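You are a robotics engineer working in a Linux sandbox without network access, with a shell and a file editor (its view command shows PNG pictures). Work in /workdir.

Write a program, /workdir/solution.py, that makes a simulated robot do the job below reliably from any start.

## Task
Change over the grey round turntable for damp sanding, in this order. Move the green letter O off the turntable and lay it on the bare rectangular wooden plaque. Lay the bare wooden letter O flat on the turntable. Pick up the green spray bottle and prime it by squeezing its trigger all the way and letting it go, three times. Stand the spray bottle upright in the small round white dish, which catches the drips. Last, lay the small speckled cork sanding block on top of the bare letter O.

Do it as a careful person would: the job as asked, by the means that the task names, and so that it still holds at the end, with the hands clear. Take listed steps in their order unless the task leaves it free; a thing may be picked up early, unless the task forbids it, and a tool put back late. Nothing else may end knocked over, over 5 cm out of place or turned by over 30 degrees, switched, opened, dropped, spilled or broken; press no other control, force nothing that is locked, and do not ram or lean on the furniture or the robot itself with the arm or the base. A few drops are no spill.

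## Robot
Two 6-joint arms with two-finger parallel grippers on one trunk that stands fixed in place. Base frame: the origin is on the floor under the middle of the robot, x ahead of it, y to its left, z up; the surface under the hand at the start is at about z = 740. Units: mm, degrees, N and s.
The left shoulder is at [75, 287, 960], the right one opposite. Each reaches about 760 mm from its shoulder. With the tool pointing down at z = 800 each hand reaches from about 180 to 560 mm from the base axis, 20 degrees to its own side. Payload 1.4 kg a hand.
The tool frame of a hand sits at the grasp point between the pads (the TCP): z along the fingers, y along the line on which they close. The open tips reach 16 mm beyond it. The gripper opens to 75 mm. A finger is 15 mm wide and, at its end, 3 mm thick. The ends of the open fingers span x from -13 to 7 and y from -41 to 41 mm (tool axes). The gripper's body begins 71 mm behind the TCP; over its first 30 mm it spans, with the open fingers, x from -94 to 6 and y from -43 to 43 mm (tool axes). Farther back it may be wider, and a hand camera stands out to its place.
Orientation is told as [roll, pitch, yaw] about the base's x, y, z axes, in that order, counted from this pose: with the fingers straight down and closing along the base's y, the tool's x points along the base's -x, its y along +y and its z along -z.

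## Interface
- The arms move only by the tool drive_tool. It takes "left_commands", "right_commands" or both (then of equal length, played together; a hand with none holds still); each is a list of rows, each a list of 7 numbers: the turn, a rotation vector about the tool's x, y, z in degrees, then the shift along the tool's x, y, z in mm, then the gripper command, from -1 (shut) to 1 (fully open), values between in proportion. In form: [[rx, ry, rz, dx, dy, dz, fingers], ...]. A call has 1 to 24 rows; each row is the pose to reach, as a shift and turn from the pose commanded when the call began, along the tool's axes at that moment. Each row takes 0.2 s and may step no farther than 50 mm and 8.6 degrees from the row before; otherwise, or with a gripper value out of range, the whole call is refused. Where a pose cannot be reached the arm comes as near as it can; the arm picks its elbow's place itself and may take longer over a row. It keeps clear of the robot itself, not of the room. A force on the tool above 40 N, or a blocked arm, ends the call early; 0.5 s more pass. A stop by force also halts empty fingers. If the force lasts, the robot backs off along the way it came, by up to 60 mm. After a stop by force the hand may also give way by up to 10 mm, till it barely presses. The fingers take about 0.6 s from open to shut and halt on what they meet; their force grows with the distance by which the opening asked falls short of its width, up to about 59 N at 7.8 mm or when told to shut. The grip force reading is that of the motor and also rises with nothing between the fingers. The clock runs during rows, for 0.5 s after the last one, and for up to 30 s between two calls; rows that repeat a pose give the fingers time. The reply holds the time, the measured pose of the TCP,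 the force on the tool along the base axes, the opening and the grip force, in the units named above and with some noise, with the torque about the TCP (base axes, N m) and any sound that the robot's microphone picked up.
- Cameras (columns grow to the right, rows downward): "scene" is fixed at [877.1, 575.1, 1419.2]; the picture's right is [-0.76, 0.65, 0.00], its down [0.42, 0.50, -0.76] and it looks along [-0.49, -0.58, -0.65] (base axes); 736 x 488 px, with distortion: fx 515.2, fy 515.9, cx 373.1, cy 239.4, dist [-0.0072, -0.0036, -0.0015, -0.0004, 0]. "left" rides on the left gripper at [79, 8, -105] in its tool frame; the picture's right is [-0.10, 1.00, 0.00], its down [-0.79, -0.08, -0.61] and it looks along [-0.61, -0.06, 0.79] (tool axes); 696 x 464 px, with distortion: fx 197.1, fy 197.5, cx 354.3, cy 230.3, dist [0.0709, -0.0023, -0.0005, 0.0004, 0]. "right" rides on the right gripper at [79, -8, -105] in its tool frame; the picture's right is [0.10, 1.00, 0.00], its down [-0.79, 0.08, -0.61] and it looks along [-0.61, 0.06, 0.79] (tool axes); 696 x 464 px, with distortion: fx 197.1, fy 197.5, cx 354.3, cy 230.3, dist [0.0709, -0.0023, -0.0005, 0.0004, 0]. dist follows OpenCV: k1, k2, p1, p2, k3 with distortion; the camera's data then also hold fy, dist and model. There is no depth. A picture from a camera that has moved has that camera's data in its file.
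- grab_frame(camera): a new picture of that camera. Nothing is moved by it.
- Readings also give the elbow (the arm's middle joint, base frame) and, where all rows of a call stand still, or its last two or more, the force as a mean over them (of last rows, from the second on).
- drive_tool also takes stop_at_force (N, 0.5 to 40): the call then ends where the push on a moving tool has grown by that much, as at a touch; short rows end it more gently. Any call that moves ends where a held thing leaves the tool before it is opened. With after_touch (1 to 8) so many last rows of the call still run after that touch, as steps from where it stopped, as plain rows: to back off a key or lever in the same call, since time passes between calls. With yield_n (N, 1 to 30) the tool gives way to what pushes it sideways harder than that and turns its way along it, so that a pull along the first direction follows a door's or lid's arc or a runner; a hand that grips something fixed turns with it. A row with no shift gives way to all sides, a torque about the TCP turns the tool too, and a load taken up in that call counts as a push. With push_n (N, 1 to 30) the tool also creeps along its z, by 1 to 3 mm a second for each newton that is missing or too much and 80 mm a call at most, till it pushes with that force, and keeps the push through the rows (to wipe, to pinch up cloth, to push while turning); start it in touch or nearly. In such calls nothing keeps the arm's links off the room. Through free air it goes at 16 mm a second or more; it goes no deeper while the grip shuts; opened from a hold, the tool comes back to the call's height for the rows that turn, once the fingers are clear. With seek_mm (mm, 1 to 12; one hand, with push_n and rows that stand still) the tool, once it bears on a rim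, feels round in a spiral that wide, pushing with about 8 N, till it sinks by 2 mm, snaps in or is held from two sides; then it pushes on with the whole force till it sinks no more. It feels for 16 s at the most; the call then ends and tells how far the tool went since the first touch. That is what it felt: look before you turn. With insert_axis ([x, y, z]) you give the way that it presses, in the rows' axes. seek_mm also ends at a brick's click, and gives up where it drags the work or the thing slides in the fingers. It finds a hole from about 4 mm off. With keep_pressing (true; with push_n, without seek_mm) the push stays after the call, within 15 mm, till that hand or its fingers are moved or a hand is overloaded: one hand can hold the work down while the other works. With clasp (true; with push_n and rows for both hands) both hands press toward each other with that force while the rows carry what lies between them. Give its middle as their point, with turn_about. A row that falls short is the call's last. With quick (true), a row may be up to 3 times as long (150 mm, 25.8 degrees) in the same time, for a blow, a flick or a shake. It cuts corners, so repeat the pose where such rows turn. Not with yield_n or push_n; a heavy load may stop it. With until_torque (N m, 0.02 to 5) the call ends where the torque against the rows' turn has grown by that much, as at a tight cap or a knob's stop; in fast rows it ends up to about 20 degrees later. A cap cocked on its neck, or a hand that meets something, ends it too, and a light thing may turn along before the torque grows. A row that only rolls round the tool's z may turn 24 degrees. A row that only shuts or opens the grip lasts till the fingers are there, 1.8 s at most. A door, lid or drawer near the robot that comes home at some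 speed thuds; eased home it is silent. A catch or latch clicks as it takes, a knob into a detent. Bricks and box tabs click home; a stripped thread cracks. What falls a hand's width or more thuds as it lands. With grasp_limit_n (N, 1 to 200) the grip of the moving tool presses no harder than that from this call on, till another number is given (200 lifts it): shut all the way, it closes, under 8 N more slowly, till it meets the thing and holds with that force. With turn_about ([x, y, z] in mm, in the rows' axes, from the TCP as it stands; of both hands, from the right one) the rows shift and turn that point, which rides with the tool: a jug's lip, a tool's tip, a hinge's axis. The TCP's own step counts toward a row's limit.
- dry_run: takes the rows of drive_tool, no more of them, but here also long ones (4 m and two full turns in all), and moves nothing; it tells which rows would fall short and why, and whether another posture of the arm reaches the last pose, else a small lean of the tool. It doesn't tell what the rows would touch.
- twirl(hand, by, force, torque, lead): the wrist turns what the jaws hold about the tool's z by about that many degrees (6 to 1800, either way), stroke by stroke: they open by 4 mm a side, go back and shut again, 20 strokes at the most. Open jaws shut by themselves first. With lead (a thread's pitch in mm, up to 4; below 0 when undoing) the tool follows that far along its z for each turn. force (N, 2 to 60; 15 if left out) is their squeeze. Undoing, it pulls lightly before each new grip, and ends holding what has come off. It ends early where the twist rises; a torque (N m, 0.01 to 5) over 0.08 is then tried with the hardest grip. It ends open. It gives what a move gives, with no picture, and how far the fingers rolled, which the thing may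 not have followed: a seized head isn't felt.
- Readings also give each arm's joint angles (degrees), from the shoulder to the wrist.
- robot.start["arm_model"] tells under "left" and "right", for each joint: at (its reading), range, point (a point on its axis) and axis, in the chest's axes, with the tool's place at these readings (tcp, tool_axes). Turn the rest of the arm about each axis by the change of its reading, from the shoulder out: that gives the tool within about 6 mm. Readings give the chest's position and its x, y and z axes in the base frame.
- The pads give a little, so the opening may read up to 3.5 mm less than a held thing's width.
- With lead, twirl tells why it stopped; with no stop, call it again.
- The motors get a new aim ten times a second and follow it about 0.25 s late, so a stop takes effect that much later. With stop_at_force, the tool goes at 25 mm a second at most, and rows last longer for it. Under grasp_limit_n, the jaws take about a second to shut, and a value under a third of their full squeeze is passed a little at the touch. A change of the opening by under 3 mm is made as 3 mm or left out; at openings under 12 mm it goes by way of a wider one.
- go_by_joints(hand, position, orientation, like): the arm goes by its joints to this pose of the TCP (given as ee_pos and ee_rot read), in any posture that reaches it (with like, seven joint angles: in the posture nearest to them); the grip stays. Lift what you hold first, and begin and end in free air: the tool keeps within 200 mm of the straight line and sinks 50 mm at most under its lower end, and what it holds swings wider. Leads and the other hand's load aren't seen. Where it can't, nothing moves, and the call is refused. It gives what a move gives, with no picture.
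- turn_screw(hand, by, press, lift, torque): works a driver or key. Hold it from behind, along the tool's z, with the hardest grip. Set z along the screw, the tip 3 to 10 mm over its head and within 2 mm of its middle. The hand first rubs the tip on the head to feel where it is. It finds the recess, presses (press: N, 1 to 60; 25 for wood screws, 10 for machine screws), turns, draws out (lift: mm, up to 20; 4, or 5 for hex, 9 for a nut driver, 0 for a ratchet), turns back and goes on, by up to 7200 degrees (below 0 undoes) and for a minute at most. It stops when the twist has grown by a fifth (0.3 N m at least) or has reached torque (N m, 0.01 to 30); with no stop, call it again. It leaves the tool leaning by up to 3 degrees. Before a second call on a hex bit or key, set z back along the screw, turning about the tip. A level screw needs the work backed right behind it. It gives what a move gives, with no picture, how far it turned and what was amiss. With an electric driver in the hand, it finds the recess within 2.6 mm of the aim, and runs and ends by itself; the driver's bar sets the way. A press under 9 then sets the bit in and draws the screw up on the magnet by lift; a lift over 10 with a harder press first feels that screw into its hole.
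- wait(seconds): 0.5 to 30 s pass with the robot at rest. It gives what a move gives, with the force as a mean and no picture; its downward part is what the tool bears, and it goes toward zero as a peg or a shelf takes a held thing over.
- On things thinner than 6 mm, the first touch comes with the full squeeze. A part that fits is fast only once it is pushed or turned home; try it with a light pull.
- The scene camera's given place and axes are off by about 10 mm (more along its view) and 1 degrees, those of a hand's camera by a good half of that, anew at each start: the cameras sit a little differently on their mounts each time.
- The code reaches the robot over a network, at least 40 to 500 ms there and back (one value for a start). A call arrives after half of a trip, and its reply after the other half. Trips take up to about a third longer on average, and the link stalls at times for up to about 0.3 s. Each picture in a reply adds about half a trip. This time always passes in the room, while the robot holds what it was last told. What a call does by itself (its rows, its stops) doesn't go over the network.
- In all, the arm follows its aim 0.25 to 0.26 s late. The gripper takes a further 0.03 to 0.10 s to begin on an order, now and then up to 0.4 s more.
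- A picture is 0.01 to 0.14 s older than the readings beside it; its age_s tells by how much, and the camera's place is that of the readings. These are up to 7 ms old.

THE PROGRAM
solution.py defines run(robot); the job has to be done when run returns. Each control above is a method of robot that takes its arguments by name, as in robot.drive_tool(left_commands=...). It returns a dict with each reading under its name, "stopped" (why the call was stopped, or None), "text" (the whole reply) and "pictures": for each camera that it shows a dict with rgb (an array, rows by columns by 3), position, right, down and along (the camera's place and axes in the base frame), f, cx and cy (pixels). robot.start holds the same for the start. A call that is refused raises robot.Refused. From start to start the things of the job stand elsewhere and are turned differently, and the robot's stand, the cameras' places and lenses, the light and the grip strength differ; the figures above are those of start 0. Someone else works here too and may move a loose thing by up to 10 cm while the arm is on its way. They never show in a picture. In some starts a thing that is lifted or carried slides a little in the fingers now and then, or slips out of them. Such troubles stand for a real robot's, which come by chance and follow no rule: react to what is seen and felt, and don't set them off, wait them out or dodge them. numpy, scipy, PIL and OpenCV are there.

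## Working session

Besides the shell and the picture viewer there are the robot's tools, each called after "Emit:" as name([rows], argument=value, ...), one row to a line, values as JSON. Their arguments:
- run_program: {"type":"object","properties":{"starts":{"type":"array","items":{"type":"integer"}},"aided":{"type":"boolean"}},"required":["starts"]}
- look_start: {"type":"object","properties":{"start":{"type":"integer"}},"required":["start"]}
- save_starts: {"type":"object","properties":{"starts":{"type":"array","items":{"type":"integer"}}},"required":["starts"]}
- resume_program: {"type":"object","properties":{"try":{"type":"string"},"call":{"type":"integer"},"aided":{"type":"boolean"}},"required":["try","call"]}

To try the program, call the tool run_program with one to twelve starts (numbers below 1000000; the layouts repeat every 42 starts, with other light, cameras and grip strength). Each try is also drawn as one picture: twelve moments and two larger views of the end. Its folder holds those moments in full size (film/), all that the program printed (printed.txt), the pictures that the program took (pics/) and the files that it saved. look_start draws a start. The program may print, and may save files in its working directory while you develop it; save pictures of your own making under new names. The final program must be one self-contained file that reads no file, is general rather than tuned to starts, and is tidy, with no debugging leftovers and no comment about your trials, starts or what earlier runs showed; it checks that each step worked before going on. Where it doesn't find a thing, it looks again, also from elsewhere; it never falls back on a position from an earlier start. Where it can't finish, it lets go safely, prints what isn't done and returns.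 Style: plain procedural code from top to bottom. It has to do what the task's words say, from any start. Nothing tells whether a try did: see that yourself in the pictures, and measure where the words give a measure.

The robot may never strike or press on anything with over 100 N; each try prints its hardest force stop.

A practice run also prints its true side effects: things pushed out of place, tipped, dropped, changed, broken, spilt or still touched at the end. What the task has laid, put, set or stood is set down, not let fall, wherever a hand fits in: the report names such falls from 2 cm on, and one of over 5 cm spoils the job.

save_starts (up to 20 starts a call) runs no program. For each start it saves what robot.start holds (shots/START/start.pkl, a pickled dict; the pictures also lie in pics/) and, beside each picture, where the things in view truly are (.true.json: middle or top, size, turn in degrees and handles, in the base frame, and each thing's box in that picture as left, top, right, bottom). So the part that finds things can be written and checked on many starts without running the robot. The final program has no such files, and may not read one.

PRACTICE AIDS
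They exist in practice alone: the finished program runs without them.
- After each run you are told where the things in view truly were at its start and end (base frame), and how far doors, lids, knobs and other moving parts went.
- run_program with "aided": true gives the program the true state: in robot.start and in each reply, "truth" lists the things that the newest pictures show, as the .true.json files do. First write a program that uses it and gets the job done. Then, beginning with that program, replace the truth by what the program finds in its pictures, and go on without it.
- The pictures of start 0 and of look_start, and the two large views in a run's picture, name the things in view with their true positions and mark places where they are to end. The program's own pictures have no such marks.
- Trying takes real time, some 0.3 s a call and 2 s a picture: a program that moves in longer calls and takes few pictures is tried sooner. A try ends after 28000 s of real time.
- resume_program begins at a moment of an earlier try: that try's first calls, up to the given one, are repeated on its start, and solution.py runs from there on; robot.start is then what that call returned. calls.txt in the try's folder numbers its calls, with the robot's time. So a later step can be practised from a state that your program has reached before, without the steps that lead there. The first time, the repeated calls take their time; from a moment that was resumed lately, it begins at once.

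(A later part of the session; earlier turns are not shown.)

Emit:
run_program(starts=[4093,4094,4095,4096,4097,4098,4099,4100,4101,4103,4104,4105])

```text
start 4093: the program ran to its end; ended at 796 s after 441 calls; force stops 0; side effects: none; picture: runs/071_start4093/film.png
truly, at the start (base frame, mm): ring letter middle [597.0, -148.0, 813.0], turned -51.0 degrees; bare plaque middle [703.0, -20.0, 749.0], turned 151.0 degrees; bare oh letter middle [342.0, -216.0, 755.0], turned 157.0 degrees; banding wheel top top [601.0, -163.0, 798.0], turned -135.0 degrees; water mister middle [437.0, -7.0, 852.0], turned 46.0 degrees; small spray bottle trigger middle [415.0, -29.0, 920.0], turned to -0.0 degrees (shut 0.0, open 20.0); mixing dish middle [634.0, 167.0, 754.0], turned 52.0 degrees; sanding block middle [330.0, 13.0, 755.0], turned -115.0 degrees; stencilled tee letter middle [222.0, -365.0, 755.0], turned -135.0 degrees; banding wheel head middle [601.0, -163.0, 792.0], turned to -0.0 degrees (shut 0.0, open 360.0); banding wheel middle [601.0, -163.0, 762.0], turned -135.0 degrees; mosaic letter middle [135.0, -457.0, 755.0], turned -135.0 degrees
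truly, at the end (base frame, mm): ring letter middle [707.0, -8.0, 773.0], turned -134.0 degrees; bare plaque middle [705.0, -21.0, 749.0], turned 151.0 degrees; bare oh letter middle [602.0, -163.0, 813.0], turned 137.0 degrees; water mister middle [645.0, 168.0, 862.0], turned 177.0 degrees; small spray bottle trigger middle [676.0, 167.0, 929.0], turned to -0.0 degrees (shut 0.0, open 20.0); mixing dish middle [635.0, 167.0, 754.0], turned 52.0 degrees; sanding block middle [602.0, -162.0, 844.0], turned -133.0 degrees; jar lid middle [319.0, -624.0, 819.0], turned 160.0 degrees; sage paint jar middle [319.0, -624.0, 782.0], turned 160.0 degrees; mosaic letter middle [135.0, -457.0, 755.0], turned -135.0 degrees; tub lid middle [81.0, -632.0, 789.0], turned 171.0 degrees; stencilled tee letter middle [222.0, -365.0, 755.0], turned -135.0 degrees; filler tub middle [81.0, -632.0, 765.0], turned 171.0 degrees; black paintbrush middle [263.0, -789.0, 829.0], turned -174.0 degrees; grey paintbrush middle [457.0, -532.0, 746.0], turned -57.0 degrees; jar lid middle [114.0, -775.0, 805.0], turned -142.0 degrees
truly, parts that move: small spray bottle trigger turns from 0 (shut) to 20 (open) degrees: -0 at the start, -0 to 20 on the way, -0 at the end; banding wheel head turns from 0 (shut) to 360 (open) degrees: -0 at the start, -0 to 4.9 on the way, 1.3 at the end
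Trouble: the fingers did not get down round the green O
The turntable is changed over.

start 4094: the program ran to its end; ended at 538 s after 296 calls; force stops 0; side effects: none; picture: runs/071_start4094/film.png
truly, at the start (base frame, mm): ring letter middle [568.0, -155.0, 813.0], turned -130.0 degrees; bare plaque middle [692.0, -3.0, 749.0], turned -49.0 degrees; bare oh letter middle [382.0, -233.0, 755.0], turned -119.0 degrees; banding wheel top top [601.0, -163.0, 798.0], turned -135.0 degrees; water mister middle [468.0, 97.0, 852.0], turned 120.0 degrees; small spray bottle trigger middle [483.0, 71.0, 920.0], turned to -0.0 degrees (shut 0.0, open 20.0); mixing dish middle [576.0, 201.0, 754.0], turned -15.0 degrees; sanding block middle [298.0, -28.0, 755.0], turned -158.0 degrees; stencilled tee letter middle [222.0, -365.0, 755.0], turned -135.0 degrees; banding wheel head middle [601.0, -163.0, 792.0], turned to -0.0 degrees (shut 0.0, open 360.0); banding wheel middle [601.0, -163.0, 762.0], turned -135.0 degrees; mosaic letter middle [135.0, -457.0, 755.0], turned -135.0 degrees; grey paintbrush middle [457.0, -532.0, 746.0], turned -57.0 degrees; jar lid middle [319.0, -624.0, 819.0], turned 160.0 degrees
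truly, at the end (base frame, mm): ring letter middle [682.0, 9.0, 773.0], turned -126.0 degrees; bare plaque middle [692.0, -3.0, 749.0], turned -49.0 degrees; bare oh letter middle [602.0, -164.0, 813.0], turned -69.0 degrees; banding wheel top top [601.0, -163.0, 798.0], turned -133.0 degrees; water mister middle [584.0, 197.0, 862.0], turned 164.0 degrees; small spray bottle trigger middle [614.0, 187.0, 929.0], turned to -0.0 degrees (shut 0.0, open 20.0); mixing dish middle [576.0, 201.0, 754.0], turned -15.0 degrees; sanding block middle [610.0, -165.0, 844.0], turned -162.0 degrees; jar lid middle [319.0, -624.0, 819.0], turned 160.0 degrees; sage paint jar middle [319.0, -624.0, 782.0], turned 160.0 degrees; mosaic letter middle [135.0, -457.0, 755.0], turned -135.0 degrees; tub lid middle [81.0, -632.0, 789.0], turned 171.0 degrees; stencilled tee letter middle [222.0, -365.0, 755.0], turned -135.0 degrees; filler tub middle [81.0, -632.0, 765.0], turned 171.0 degrees; black paintbrush middle [262.0, -789.0, 829.0], turned -174.0 degrees; jar lid middle [113.0, -775.0, 805.0], turned -142.0 degrees
truly, parts that move: small spray bottle trigger turns from 0 (shut) to 20 (open) degrees: -0 at the start, -0 to 20 on the way, -0 at the end; banding wheel head turns from 0 (shut) to 360 (open) degrees: -0 at the start, -2.1 to 1.8 on the way, 1.8 at the end
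Trouble: the fingers did not get down round the block
The turntable is changed over.

start 4095: the program ran to its end; ended at 439 s after 255 calls; force stops 0; side effects: none; picture: runs/071_start4095/film.png
truly, at the start (base frame, mm): ring letter middle [559.0, 341.0, 813.0], turned -3.0 degrees; bare plaque middle [573.0, 530.0, 749.0], turned 158.0 degrees; bare oh letter middle [325.0, 153.0, 755.0], turned -97.0 degrees; banding wheel top top [540.0, 360.0, 798.0], turned -90.0 degrees; water mister middle [357.0, 547.0, 852.0], turned -175.0 degrees; small spray bottle trigger middle [387.0, 549.0, 920.0], turned to -0.0 degrees (shut 0.0, open 20.0); mixing dish middle [207.0, 560.0, 754.0], turned 178.0 degrees; sanding block middle [218.0, 351.0, 755.0], turned 145.0 degrees; stencilled tee letter middle [415.0, -51.0, 755.0], turned -90.0 degrees; banding wheel head middle [540.0, 360.0, 792.0], turned to 0.0 degrees (shut 0.0, open 360.0); mosaic letter middle [418.0, -177.0, 755.0], turned -90.0 degrees; banding wheel middle [540.0, 360.0, 762.0], turned -90.0 degrees; filler crumb middle [269.0, -298.0, 741.0], turned -90.0 degrees; stencilled serif letter middle [313.0, -343.0, 755.0], turned -90.0 degrees
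truly, at the end (base frame, mm): ring letter middle [568.0, 536.0, 773.0], turned -106.0 degrees; bare plaque middle [573.0, 530.0, 749.0], turned 158.0 degrees; bare oh letter middle [542.0, 360.0, 813.0], turned 15.0 degrees; water mister middle [216.0, 561.0, 861.0], turned -161.0 degrees; small spray bottle trigger middle [246.0, 569.0, 929.0], turned to -0.0 degrees (shut 0.0, open 20.0); mixing dish middle [208.0, 560.0, 754.0], turned 178.0 degrees; sanding block middle [544.0, 359.0, 844.0], turned 76.0 degrees; stencilled serif letter middle [313.0, -343.0, 755.0], turned -90.0 degrees; daisy letter middle [438.0, -476.0, 758.0], turned -90.0 degrees; flowered mug middle [511.0, -645.0, 791.0], turned -154.0 degrees; tub lid middle [504.0, -339.0, 789.0], turned -144.0 degrees; banding wheel head middle [540.0, 360.0, 792.0], turned to -0.5 degrees (shut 0.0, open 360.0); filler tub middle [504.0, -339.0, 765.0], turned -144.0 degrees; bare aitch letter middle [490.0, 685.0, 755.0], turned -93.0 degrees; patterned dish middle [252.0, -814.0, 750.0], turned 166.0 degrees
truly, parts that move: small spray bottle trigger turns from 0 (shut) to 20 (open) degrees: -0 at the start, -0 to 20 on the way, -0 at the end; banding wheel head turns from 0 (shut) to 360 (open) degrees: 0 at the start, -4.6 to 0 on the way, -0.5 at the end
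The turntable is changed over.

start 4096: the program ran to its end; ended at 452 s after 234 calls; force stops 0; side effects: none; picture: runs/071_start4096/film.png
truly, at the start (base frame, mm): ring letter middle [618.0, -157.0, 813.0], turned 34.0 degrees; bare plaque middle [663.0, 13.0, 749.0], turned 126.0 degrees; bare oh letter middle [368.0, -181.0, 755.0], turned 58.0 degrees; banding wheel top top [601.0, -163.0, 798.0], turned -135.0 degrees; water mister middle [381.0, 55.0, 852.0], turned 125.0 degrees; small spray bottle trigger middle [399.0, 30.0, 920.0], turned to -0.0 degrees (shut 0.0, open 20.0); mixing dish middle [595.0, 211.0, 754.0], turned -124.0 degrees; sanding block middle [481.0, -32.0, 755.0], turned 132.0 degrees; stencilled tee letter middle [222.0, -365.0, 755.0], turned -135.0 degrees; banding wheel head middle [601.0, -163.0, 792.0], turned to 0.0 degrees (shut 0.0, open 360.0); mosaic letter middle [135.0, -457.0, 755.0], turned -135.0 degrees; banding wheel middle [601.0, -163.0, 762.0], turned -135.0 degrees
truly, at the end (base frame, mm): ring letter middle [666.0, 17.0, 773.0], turned 68.0 degrees; bare plaque middle [664.0, 13.0, 749.0], turned 126.0 degrees; bare oh letter middle [600.0, -164.0, 813.0], turned 104.0 degrees; water mister middle [604.0, 212.0, 862.0], turned -180.0 degrees; small spray bottle trigger middle [634.0, 212.0, 930.0], turned to -0.0 degrees (shut 0.0, open 20.0); mixing dish middle [596.0, 211.0, 754.0], turned -124.0 degrees; sanding block middle [605.0, -164.0, 844.0], turned -167.0 degrees; jar lid middle [319.0, -624.0, 819.0], turned 160.0 degrees; sage paint jar middle [319.0, -624.0, 782.0], turned 160.0 degrees; mosaic letter middle [135.0, -457.0, 755.0], turned -135.0 degrees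; stencilled tee letter middle [222.0, -365.0, 755.0], turned -135.0 degrees; tub lid middle [81.0, -632.0, 789.0], turned 171.0 degrees; filler tub middle [81.0, -632.0, 765.0], turned 171.0 degrees; black paintbrush middle [263.0, -789.0, 829.0], turned -174.0 degrees; grey paintbrush middle [457.0, -532.0, 746.0], turned -57.0 degrees; jar lid middle [114.0, -775.0, 805.0], turned -142.0 degrees
truly, parts that move: small spray bottle trigger turns from 0 (shut) to 20 (open) degrees: -0 at the start, -0 to 20 on the way, -0 at the end; banding wheel head turns from 0 (shut) to 360 (open) degrees: 0 at the start, 0 to 4.9 on the way, 4.9 at the end
The turntable is changed over.

start 4097: the program ran to its end; ended at 677 s after 334 calls; force stops 0; side effects: none; picture: runs/071_start4097/film.png
truly, at the start (base frame, mm): ring letter middle [643.0, -114.0, 813.0], turned 137.0 degrees; bare plaque middle [678.0, 97.0, 749.0], turned 135.0 degrees; bare oh letter middle [295.0, -87.0, 755.0], turned -174.0 degrees; banding wheel top top [636.0, -127.0, 798.0], turned -135.0 degrees; water mister middle [380.0, 69.0, 852.0], turned 56.0 degrees; small spray bottle trigger middle [363.0, 44.0, 920.0], turned to -0.0 degrees (shut 0.0, open 20.0); mixing dish middle [612.0, 302.0, 754.0], turned -105.0 degrees; sanding block middle [486.0, -31.0, 755.0], turned -100.0 degrees; stencilled tee letter middle [257.0, -329.0, 755.0], turned -135.0 degrees; mosaic letter middle [171.0, -421.0, 755.0], turned -135.0 degrees; banding wheel head middle [636.0, -127.0, 792.0], turned to -0.0 degrees (shut 0.0, open 360.0); banding wheel middle [636.0, -127.0, 762.0], turned -135.0 degrees
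truly, at the end (base frame, mm): ring letter middle [680.0, 96.0, 773.0], turned 46.0 degrees; bare plaque middle [678.0, 97.0, 749.0], turned 135.0 degrees; bare oh letter middle [638.0, -127.0, 813.0], turned 135.0 degrees; water mister middle [621.0, 302.0, 862.0], turned -178.0 degrees; small spray bottle trigger middle [652.0, 303.0, 929.0], turned to -0.0 degrees (shut 0.0, open 20.0); mixing dish middle [612.0, 302.0, 754.0], turned -105.0 degrees; sanding block middle [644.0, -126.0, 844.0], turned -145.0 degrees; jar lid middle [355.0, -589.0, 819.0], turned 160.0 degrees; tub lid middle [117.0, -596.0, 789.0], turned 171.0 degrees; sage paint jar middle [355.0, -589.0, 782.0], turned 160.0 degrees; mosaic letter middle [171.0, -421.0, 755.0], turned -135.0 degrees; black paintbrush middle [298.0, -753.0, 829.0], turned -174.0 degrees; stencilled tee letter middle [257.0, -329.0, 755.0], turned -135.0 degrees; jar lid middle [149.0, -739.0, 805.0], turned -142.0 degrees; bottle cap middle [208.0, -846.0, 934.0], turned -164.0 degrees; rinse tub middle [281.0, -764.0, 804.0], turned -167.0 degrees
truly, parts that move: small spray bottle trigger turns from 0 (shut) to 20 (open) degrees: -0 at the start, -0 to 20 on the way, -0 at the end; banding wheel head turns from 0 (shut) to 360 (open) degrees: -0 at the start, -1.2 to 0.1 on the way, -0.3 at the end
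The turntable is changed over.

start 4098: the program ran to its end; ended at 591 s after 278 calls; force stops 0; side effects: none; picture: runs/071_start4098/film.png
truly, at the start (base frame, mm): ring letter middle [585.0, -169.0, 813.0], turned 136.0 degrees; bare plaque middle [689.0, 9.0, 749.0], turned -55.0 degrees; bare oh letter middle [356.0, -228.0, 755.0], turned 52.0 degrees; water mister middle [422.0, 77.0, 852.0], turned -25.0 degrees; small spray bottle trigger middle [394.0, 90.0, 920.0], turned to -0.0 degrees (shut 0.0, open 20.0); mixing dish middle [588.0, 222.0, 754.0], turned -106.0 degrees; sanding block middle [489.0, -57.0, 755.0], turned -34.0 degrees; jar lid middle [319.0, -624.0, 819.0], turned 160.0 degrees; stencilled tee letter middle [222.0, -365.0, 755.0], turned -135.0 degrees; mosaic letter middle [135.0, -457.0, 755.0], turned -135.0 degrees; sage paint jar middle [319.0, -624.0, 782.0], turned 160.0 degrees; tub lid middle [81.0, -632.0, 789.0], turned 171.0 degrees; filler tub middle [81.0, -632.0, 765.0], turned 171.0 degrees; grey paintbrush middle [457.0, -532.0, 746.0], turned -57.0 degrees; black paintbrush middle [263.0, -789.0, 829.0], turned -174.0 degrees; crumpled glove middle [423.0, -648.0, 746.0]
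truly, at the end (base frame, mm): ring letter middle [692.0, 4.0, 773.0], turned 36.0 degrees; bare plaque middle [689.0, 8.0, 749.0], turned -55.0 degrees; bare oh letter middle [603.0, -162.0, 813.0], turned 90.0 degrees; banding wheel top top [601.0, -163.0, 798.0], turned -136.0 degrees; water mister middle [580.0, 223.0, 861.0], turned -21.0 degrees; small spray bottle trigger middle [550.0, 234.0, 929.0], turned to -0.0 degrees (shut 0.0, open 20.0); mixing dish middle [590.0, 222.0, 754.0], turned -106.0 degrees; sanding block middle [605.0, -162.0, 844.0], turned 1.0 degrees; jar lid middle [319.0, -624.0, 819.0], turned 160.0 degrees; sage paint jar middle [319.0, -624.0, 782.0], turned 160.0 degrees; mosaic letter middle [135.0, -457.0, 755.0], turned -135.0 degrees; stencilled tee letter middle [222.0, -365.0, 755.0], turned -135.0 degrees; tub lid middle [81.0, -632.0, 789.0], turned 171.0 degrees; filler tub middle [81.0, -632.0, 765.0], turned 171.0 degrees; black paintbrush middle [263.0, -789.0, 829.0], turned -174.0 degrees; grey paintbrush middle [457.0, -532.0, 746.0], turned -57.0 degrees
truly, parts that move: small spray bottle trigger turns from 0 (shut) to 20 (open) degrees: -0 at the start, -0 to 20 on the way, -0 at the end; banding wheel head turns from 0 (shut) to 360 (open) degrees: -0 at the start, -0.9 to 1.7 on the way, -0.9 at the end
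The turntable is changed over.

start 4099: the program ran to its end; ended at 491 s after 267 calls; force stops 0; side effects: none; picture: runs/071_start4099/film.png
truly, at the start (base frame, mm): ring letter middle [687.0, -18.0, 813.0], turned -42.0 degrees; bare plaque middle [635.0, 137.0, 749.0], turned 4.0 degrees; bare oh letter middle [587.0, -224.0, 755.0], turned 28.0 degrees; banding wheel top top [690.0, -40.0, 798.0], turned -90.0 degrees; water mister middle [367.0, 63.0, 852.0], turned -174.0 degrees; small spray bottle trigger middle [398.0, 66.0, 920.0], turned to -0.0 degrees (shut 0.0, open 20.0); mixing dish middle [442.0, 345.0, 754.0], turned -60.0 degrees; sanding block middle [511.0, -54.0, 755.0], turned 173.0 degrees; bare aitch letter middle [640.0, 285.0, 755.0], turned -93.0 degrees
truly, at the end (base frame, mm): ring letter middle [636.0, 138.0, 773.0], turned -85.0 degrees; bare plaque middle [636.0, 137.0, 749.0], turned 4.0 degrees; bare oh letter middle [677.0, -44.0, 813.0], turned 91.0 degrees; banding wheel top top [690.0, -40.0, 798.0], turned -87.0 degrees; water mister middle [453.0, 344.0, 861.0], turned 177.0 degrees; small spray bottle trigger middle [485.0, 341.0, 928.0], turned to -0.0 degrees (shut 0.0, open 20.0); mixing dish middle [443.0, 345.0, 754.0], turned -61.0 degrees; sanding block middle [682.0, -41.0, 844.0], turned -167.0 degrees; stencilled serif letter middle [463.0, -743.0, 755.0], turned -90.0 degrees; mosaic letter middle [568.0, -577.0, 755.0], turned -90.0 degrees; stencilled tee letter middle [565.0, -451.0, 755.0], turned -90.0 degrees
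truly, parts that move: small spray bottle trigger turns from 0 (shut) to 20 (open) degrees: -0 at the start, -0 to 20 on the way, -0 at the end; banding wheel head turns from 0 (shut) to 360 (open) degrees: -0 at the start, -0.3 to 2.9 on the way, 2.9 at the end; glue gun trigger turns from 0 (shut) to 22 (open) degrees: -0 at the start, -0 to -0 on the way, -0 at the end; glue gun switch slides from 0 (shut) to 16 (open) mm: 0 at the start, 0 to 0 on the way, 0 at the end
The turntable is changed over.

start 4100: the program ran to its end; ended at 748 s after 456 calls; force stops 0; side effects: none; picture: runs/071_start4100/film.png
truly, at the start (base frame, mm): ring letter middle [503.0, 303.0, 813.0], turned 177.0 degrees; bare plaque middle [579.0, 490.0, 749.0], turned 174.0 degrees; bare oh letter middle [386.0, 91.0, 755.0], turned -12.0 degrees; banding wheel top top [540.0, 310.0, 798.0], turned -90.0 degrees; water mister middle [389.0, 471.0, 852.0], turned 103.0 degrees; small spray bottle trigger middle [396.0, 441.0, 920.0], turned to -0.0 degrees (shut 0.0, open 20.0); mixing dish middle [312.0, 641.0, 754.0], turned -61.0 degrees; sanding block middle [301.0, 360.0, 755.0], turned 81.0 degrees; mosaic letter middle [418.0, -227.0, 755.0], turned -90.0 degrees; tub lid middle [504.0, -389.0, 789.0], turned -144.0 degrees; stencilled serif letter middle [313.0, -393.0, 755.0], turned -90.0 degrees; filler tub middle [504.0, -389.0, 765.0], turned -144.0 degrees; stencilled tee letter middle [415.0, -101.0, 755.0], turned -90.0 degrees; daisy letter middle [438.0, -526.0, 758.0], turned -90.0 degrees; jar lid middle [667.0, -216.0, 819.0], turned -155.0 degrees; jar lid middle [628.0, -467.0, 805.0], turned -97.0 degrees
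truly, at the end (base frame, mm): ring letter middle [589.0, 489.0, 773.0], turned 84.0 degrees; bare plaque middle [588.0, 488.0, 749.0], turned 174.0 degrees; bare oh letter middle [541.0, 310.0, 813.0], turned 73.0 degrees; water mister middle [321.0, 646.0, 862.0], turned -165.0 degrees; small spray bottle trigger middle [350.0, 656.0, 930.0], turned to -0.0 degrees (shut 0.0, open 20.0); mixing dish middle [315.0, 642.0, 754.0], turned -61.0 degrees; sanding block middle [541.0, 309.0, 844.0], turned -17.0 degrees; stencilled serif letter middle [313.0, -393.0, 755.0], turned -90.0 degrees; daisy letter middle [438.0, -526.0, 758.0], turned -90.0 degrees; tub lid middle [504.0, -389.0, 789.0], turned -144.0 degrees; bare aitch letter middle [490.0, 635.0, 755.0], turned -93.0 degrees; filler tub middle [504.0, -389.0, 765.0], turned -144.0 degrees; flowered mug middle [511.0, -695.0, 791.0], turned -154.0 degrees; mosaic letter middle [418.0, -227.0, 755.0], turned -90.0 degrees; banding wheel head middle [540.0, 310.0, 792.0], turned to 3.7 degrees (shut 0.0, open 360.0)
truly, parts that move: small spray bottle trigger turns from 0 (shut) to 20 (open) degrees: -0 at the start, -0 to 20 on the way, -0 at the end; banding wheel head turns from 0 (shut) to 360 (open) degrees: -0 at the start, -0.1 to 3.7 on the way, 3.7 at the end; glue gun trigger turns from 0 (shut) to 22 (open) degrees: -0 at the start, -0 to -0 on the way, -0 at the end
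Trouble: the bottle slipped out of the left hand
Trouble: the bottle slipped out of the left hand
Trouble: the fingers did not get round the trigger
The turntable is changed over.

start 4101: the program ran to its end; ended at 472 s after 256 calls; force stops 0; side effects: none; picture: runs/071_start4101/film.png
truly, at the start (base frame, mm): ring letter middle [547.0, -197.0, 813.0], turned -143.0 degrees; bare plaque middle [654.0, -47.0, 749.0], turned 117.0 degrees; bare oh letter middle [304.0, -232.0, 755.0], turned -117.0 degrees; banding wheel top top [566.0, -198.0, 798.0], turned -135.0 degrees; water mister middle [544.0, 85.0, 852.0], turned -72.0 degrees; small spray bottle trigger middle [535.0, 114.0, 920.0], turned to -0.0 degrees (shut 0.0, open 20.0); mixing dish middle [488.0, 235.0, 754.0], turned -47.0 degrees; sanding block middle [264.0, -47.0, 755.0], turned 79.0 degrees; banding wheel head middle [566.0, -198.0, 792.0], turned to -0.0 degrees (shut 0.0, open 360.0); stencilled tee letter middle [187.0, -400.0, 755.0], turned -135.0 degrees; banding wheel middle [566.0, -198.0, 762.0], turned -135.0 degrees; mosaic letter middle [100.0, -492.0, 755.0], turned -135.0 degrees; grey paintbrush middle [421.0, -567.0, 746.0], turned -57.0 degrees
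truly, at the end (base frame, mm): ring letter middle [665.0, -34.0, 773.0], turned -92.0 degrees; bare plaque middle [654.0, -47.0, 749.0], turned 117.0 degrees; bare oh letter middle [566.0, -198.0, 813.0], turned -28.0 degrees; banding wheel top top [566.0, -198.0, 798.0], turned -138.0 degrees; water mister middle [484.0, 241.0, 861.0], turned -55.0 degrees; small spray bottle trigger middle [465.0, 266.0, 928.0], turned to -0.0 degrees (shut 0.0, open 20.0); mixing dish middle [490.0, 233.0, 754.0], turned -48.0 degrees; sanding block middle [567.0, -196.0, 844.0], turned 64.0 degrees; jar lid middle [284.0, -659.0, 819.0], turned 160.0 degrees; stencilled tee letter middle [187.0, -400.0, 755.0], turned -135.0 degrees; sage paint jar middle [284.0, -659.0, 782.0], turned 160.0 degrees; mosaic letter middle [100.0, -492.0, 755.0], turned -135.0 degrees; tub lid middle [46.0, -667.0, 789.0], turned 171.0 degrees; grey paintbrush middle [421.0, -567.0, 746.0], turned -57.0 degrees; filler tub middle [46.0, -667.0, 765.0], turned 171.0 degrees; crumpled glove middle [387.0, -684.0, 746.0]
truly, parts that move: small spray bottle trigger turns from 0 (shut) to 20 (open) degrees: -0 at the start, -0 to 20 on the way, -0 at the end; banding wheel head turns from 0 (shut) to 360 (open) degrees: -0 at the start, -3.3 to -0 on the way, -3.3 at the end
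Trouble: the bottle slipped out of the left hand
The turntable is changed over.

start 4103: the program ran to its end; ended at 606 s after 363 calls; force stops 0; side effects: none; picture: runs/071_start4103/film.png
truly, at the start (base frame, mm): ring letter middle [605.0, -146.0, 813.0], turned 21.0 degrees; bare plaque middle [726.0, -47.0, 749.0], turned -61.0 degrees; bare oh letter middle [280.0, -83.0, 755.0], turned 29.0 degrees; banding wheel top top [601.0, -163.0, 798.0], turned -135.0 degrees; water mister middle [586.0, 71.0, 852.0], turned -37.0 degrees; small spray bottle trigger middle [562.0, 90.0, 920.0], turned to -0.0 degrees (shut 0.0, open 20.0); mixing dish middle [554.0, 258.0, 754.0], turned 109.0 degrees; sanding block middle [422.0, -16.0, 755.0], turned -153.0 degrees; stencilled tee letter middle [222.0, -365.0, 755.0], turned -135.0 degrees; banding wheel head middle [601.0, -163.0, 792.0], turned to -0.0 degrees (shut 0.0, open 360.0); banding wheel middle [601.0, -163.0, 762.0], turned -135.0 degrees; mosaic letter middle [135.0, -457.0, 755.0], turned -135.0 degrees
truly, at the end (base frame, mm): ring letter middle [729.0, -46.0, 773.0], turned 39.0 degrees; bare plaque middle [728.0, -49.0, 749.0], turned -61.0 degrees; bare oh letter middle [600.0, -164.0, 813.0], turned -75.0 degrees; water mister middle [542.0, 260.0, 861.0], turned -59.0 degrees; small spray bottle trigger middle [518.0, 283.0, 927.0], turned to -0.0 degrees (shut 0.0, open 20.0); mixing dish middle [556.0, 256.0, 754.0], turned 109.0 degrees; sanding block middle [604.0, -164.0, 844.0], turned -165.0 degrees; jar lid middle [319.0, -624.0, 819.0], turned 160.0 degrees; sage paint jar middle [319.0, -624.0, 782.0], turned 160.0 degrees; mosaic letter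 middle [135.0, -457.0, 755.0], turned -135.0 degrees; stencilled tee letter middle [222.0, -365.0, 755.0], turned -135.0 degrees; tub lid middle [81.0, -632.0, 789.0], turned 171.0 degrees; filler tub middle [81.0, -632.0, 765.0], turned 171.0 degrees; black paintbrush middle [263.0, -789.0, 829.0], turned -174.0 degrees; grey paintbrush middle [457.0, -532.0, 746.0], turned -57.0 degrees; jar lid middle [114.0, -775.0, 805.0], turned -142.0 degrees
truly, parts that move: small spray bottle trigger turns from 0 (shut) to 20 (open) degrees: -0 at the start, -0 to 20 on the way, -0 at the end; banding wheel head turns from 0 (shut) to 360 (open) degrees: -0 at the start, -0 to 5.3 on the way, 5.3 at the end
Trouble: the bottle slipped out of the left hand
The turntable is changed over.

start 4104: the program ran to its end; ended at 542 s after 257 calls; force stops 0; side effects: none; picture: runs/071_start4104/film.png
truly, at the start (base frame, mm): ring letter middle [586.0, -165.0, 813.0], turned 145.0 degrees; bare plaque middle [721.0, 0.0, 749.0], turned -45.0 degrees; bare oh letter middle [315.0, -172.0, 755.0], turned -57.0 degrees; banding wheel top top [601.0, -163.0, 798.0], turned -135.0 degrees; water mister middle [513.0, 114.0, 852.0], turned -60.0 degrees; small spray bottle trigger middle [498.0, 140.0, 920.0], turned to -0.0 degrees (shut 0.0, open 20.0); mixing dish middle [572.0, 251.0, 754.0], turned 154.0 degrees; sanding block middle [443.0, -79.0, 755.0], turned 155.0 degrees; jar lid middle [319.0, -624.0, 819.0], turned 160.0 degrees; stencilled tee letter middle [222.0, -365.0, 755.0], turned -135.0 degrees; mosaic letter middle [135.0, -457.0, 755.0], turned -135.0 degrees; sage paint jar middle [319.0, -624.0, 782.0], turned 160.0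 degrees; tub lid middle [81.0, -632.0, 789.0], turned 171.0 degrees; grey paintbrush middle [457.0, -532.0, 746.0], turned -57.0 degrees; filler tub middle [81.0, -632.0, 765.0], turned 171.0 degrees; crumpled glove middle [423.0, -648.0, 746.0]
truly, at the end (base frame, mm): ring letter middle [711.0, 0.0, 773.0], turned 105.0 degrees; bare plaque middle [722.0, 0.0, 749.0], turned -45.0 degrees; bare oh letter middle [602.0, -163.0, 813.0], turned -44.0 degrees; water mister middle [564.0, 254.0, 861.0], turned -30.0 degrees; small spray bottle trigger middle [535.0, 269.0, 929.0], turned to -0.0 degrees (shut 0.0, open 20.0); mixing dish middle [573.0, 251.0, 754.0], turned 154.0 degrees; sanding block middle [603.0, -160.0, 844.0], turned -133.0 degrees; jar lid middle [319.0, -624.0, 819.0], turned 160.0 degrees; sage paint jar middle [319.0, -624.0, 782.0], turned 160.0 degrees; mosaic letter middle [135.0, -457.0, 755.0], turned -135.0 degrees; stencilled tee letter middle [222.0, -365.0, 755.0], turned -135.0 degrees; tub lid middle [81.0, -632.0, 789.0], turned 171.0 degrees; filler tub middle [81.0, -632.0, 765.0], turned 171.0 degrees; black paintbrush middle [263.0, -789.0, 829.0], turned -174.0 degrees; grey paintbrush middle [457.0, -532.0, 746.0], turned -57.0 degrees; jar lid middle [114.0, -775.0, 805.0], turned -142.0 degrees
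truly, parts that move: small spray bottle trigger turns from 0 (shut) to 20 (open) degrees: -0 at the start, -0 to 20 on the way, -0 at the end; banding wheel head turns from 0 (shut) to 360 (open) degrees: -0 at the start, -6.7 to -0 on the way, -6.7 at the end
Trouble: the bare O slipped out of the right hand
The turntable is changed over.

start 4105: the program ran to its end; ended at 762 s after 405 calls; force stops 0; side effects: none; picture: runs/071_start4105/film.png
truly, at the start (base frame, mm): ring letter middle [637.0, -98.0, 813.0], turned -29.0 degrees; bare plaque middle [711.0, 35.0, 749.0], turned -27.0 degrees; bare oh letter middle [308.0, -64.0, 755.0], turned -125.0 degrees; banding wheel top top [636.0, -127.0, 798.0], turned -135.0 degrees; water mister middle [524.0, 112.0, 852.0], turned -45.0 degrees; small spray bottle trigger middle [503.0, 134.0, 920.0], turned to -0.0 degrees (shut 0.0, open 20.0); mixing dish middle [568.0, 231.0, 754.0], turned 5.0 degrees; sanding block middle [375.0, 100.0, 755.0], turned -170.0 degrees; jar lid middle [355.0, -589.0, 819.0], turned 160.0 degrees; mosaic letter middle [171.0, -421.0, 755.0], turned -135.0 degrees; stencilled tee letter middle [257.0, -329.0, 755.0], turned -135.0 degrees; sage paint jar middle [355.0, -589.0, 782.0], turned 160.0 degrees; tub lid middle [117.0, -596.0, 789.0], turned 171.0 degrees; grey paintbrush middle [492.0, -496.0, 746.0], turned -57.0 degrees; black paintbrush middle [298.0, -753.0, 829.0], turned -174.0 degrees; crumpled glove middle [458.0, -613.0, 746.0]
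truly, at the end (base frame, mm): ring letter middle [704.0, 48.0, 773.0], turned 63.0 degrees; bare plaque middle [712.0, 35.0, 749.0], turned -27.0 degrees; bare oh letter middle [639.0, -125.0, 813.0], turned -67.0 degrees; banding wheel top top [636.0, -127.0, 798.0], turned -141.0 degrees; water mister middle [562.0, 230.0, 861.0], turned -2.0 degrees; small spray bottle trigger middle [531.0, 231.0, 929.0], turned to -0.0 degrees (shut 0.0, open 20.0); mixing dish middle [572.0, 230.0, 754.0], turned 7.0 degrees; sanding block middle [645.0, -121.0, 844.0], turned -151.0 degrees; jar lid middle [355.0, -589.0, 819.0], turned 160.0 degrees; tub lid middle [117.0, -596.0, 789.0], turned 171.0 degrees; sage paint jar middle [355.0, -589.0, 782.0], turned 160.0 degrees; mosaic letter middle [171.0, -421.0, 755.0], turned -135.0 degrees; black paintbrush middle [298.0, -753.0, 829.0], turned -174.0 degrees; stencilled tee letter middle [257.0, -329.0, 755.0], turned -135.0 degrees; jar lid middle [149.0, -739.0, 805.0], turned -142.0 degrees; bottle cap middle [208.0, -846.0, 934.0], turned -164.0 degrees
truly, parts that move: small spray bottle trigger turns from 0 (shut) to 20 (open) degrees: -0 at the start, -0 to 20 on the way, -0 at the end; banding wheel head turns from 0 (shut) to 360 (open) degrees: -0 at the start, -5.8 to 0.9 on the way, -5.8 at the end; glue gun trigger turns from 0 (shut) to 22 (open) degrees: -0 at the start, -0 to -0 on the way, -0 at the end
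The turntable is changed over.
```

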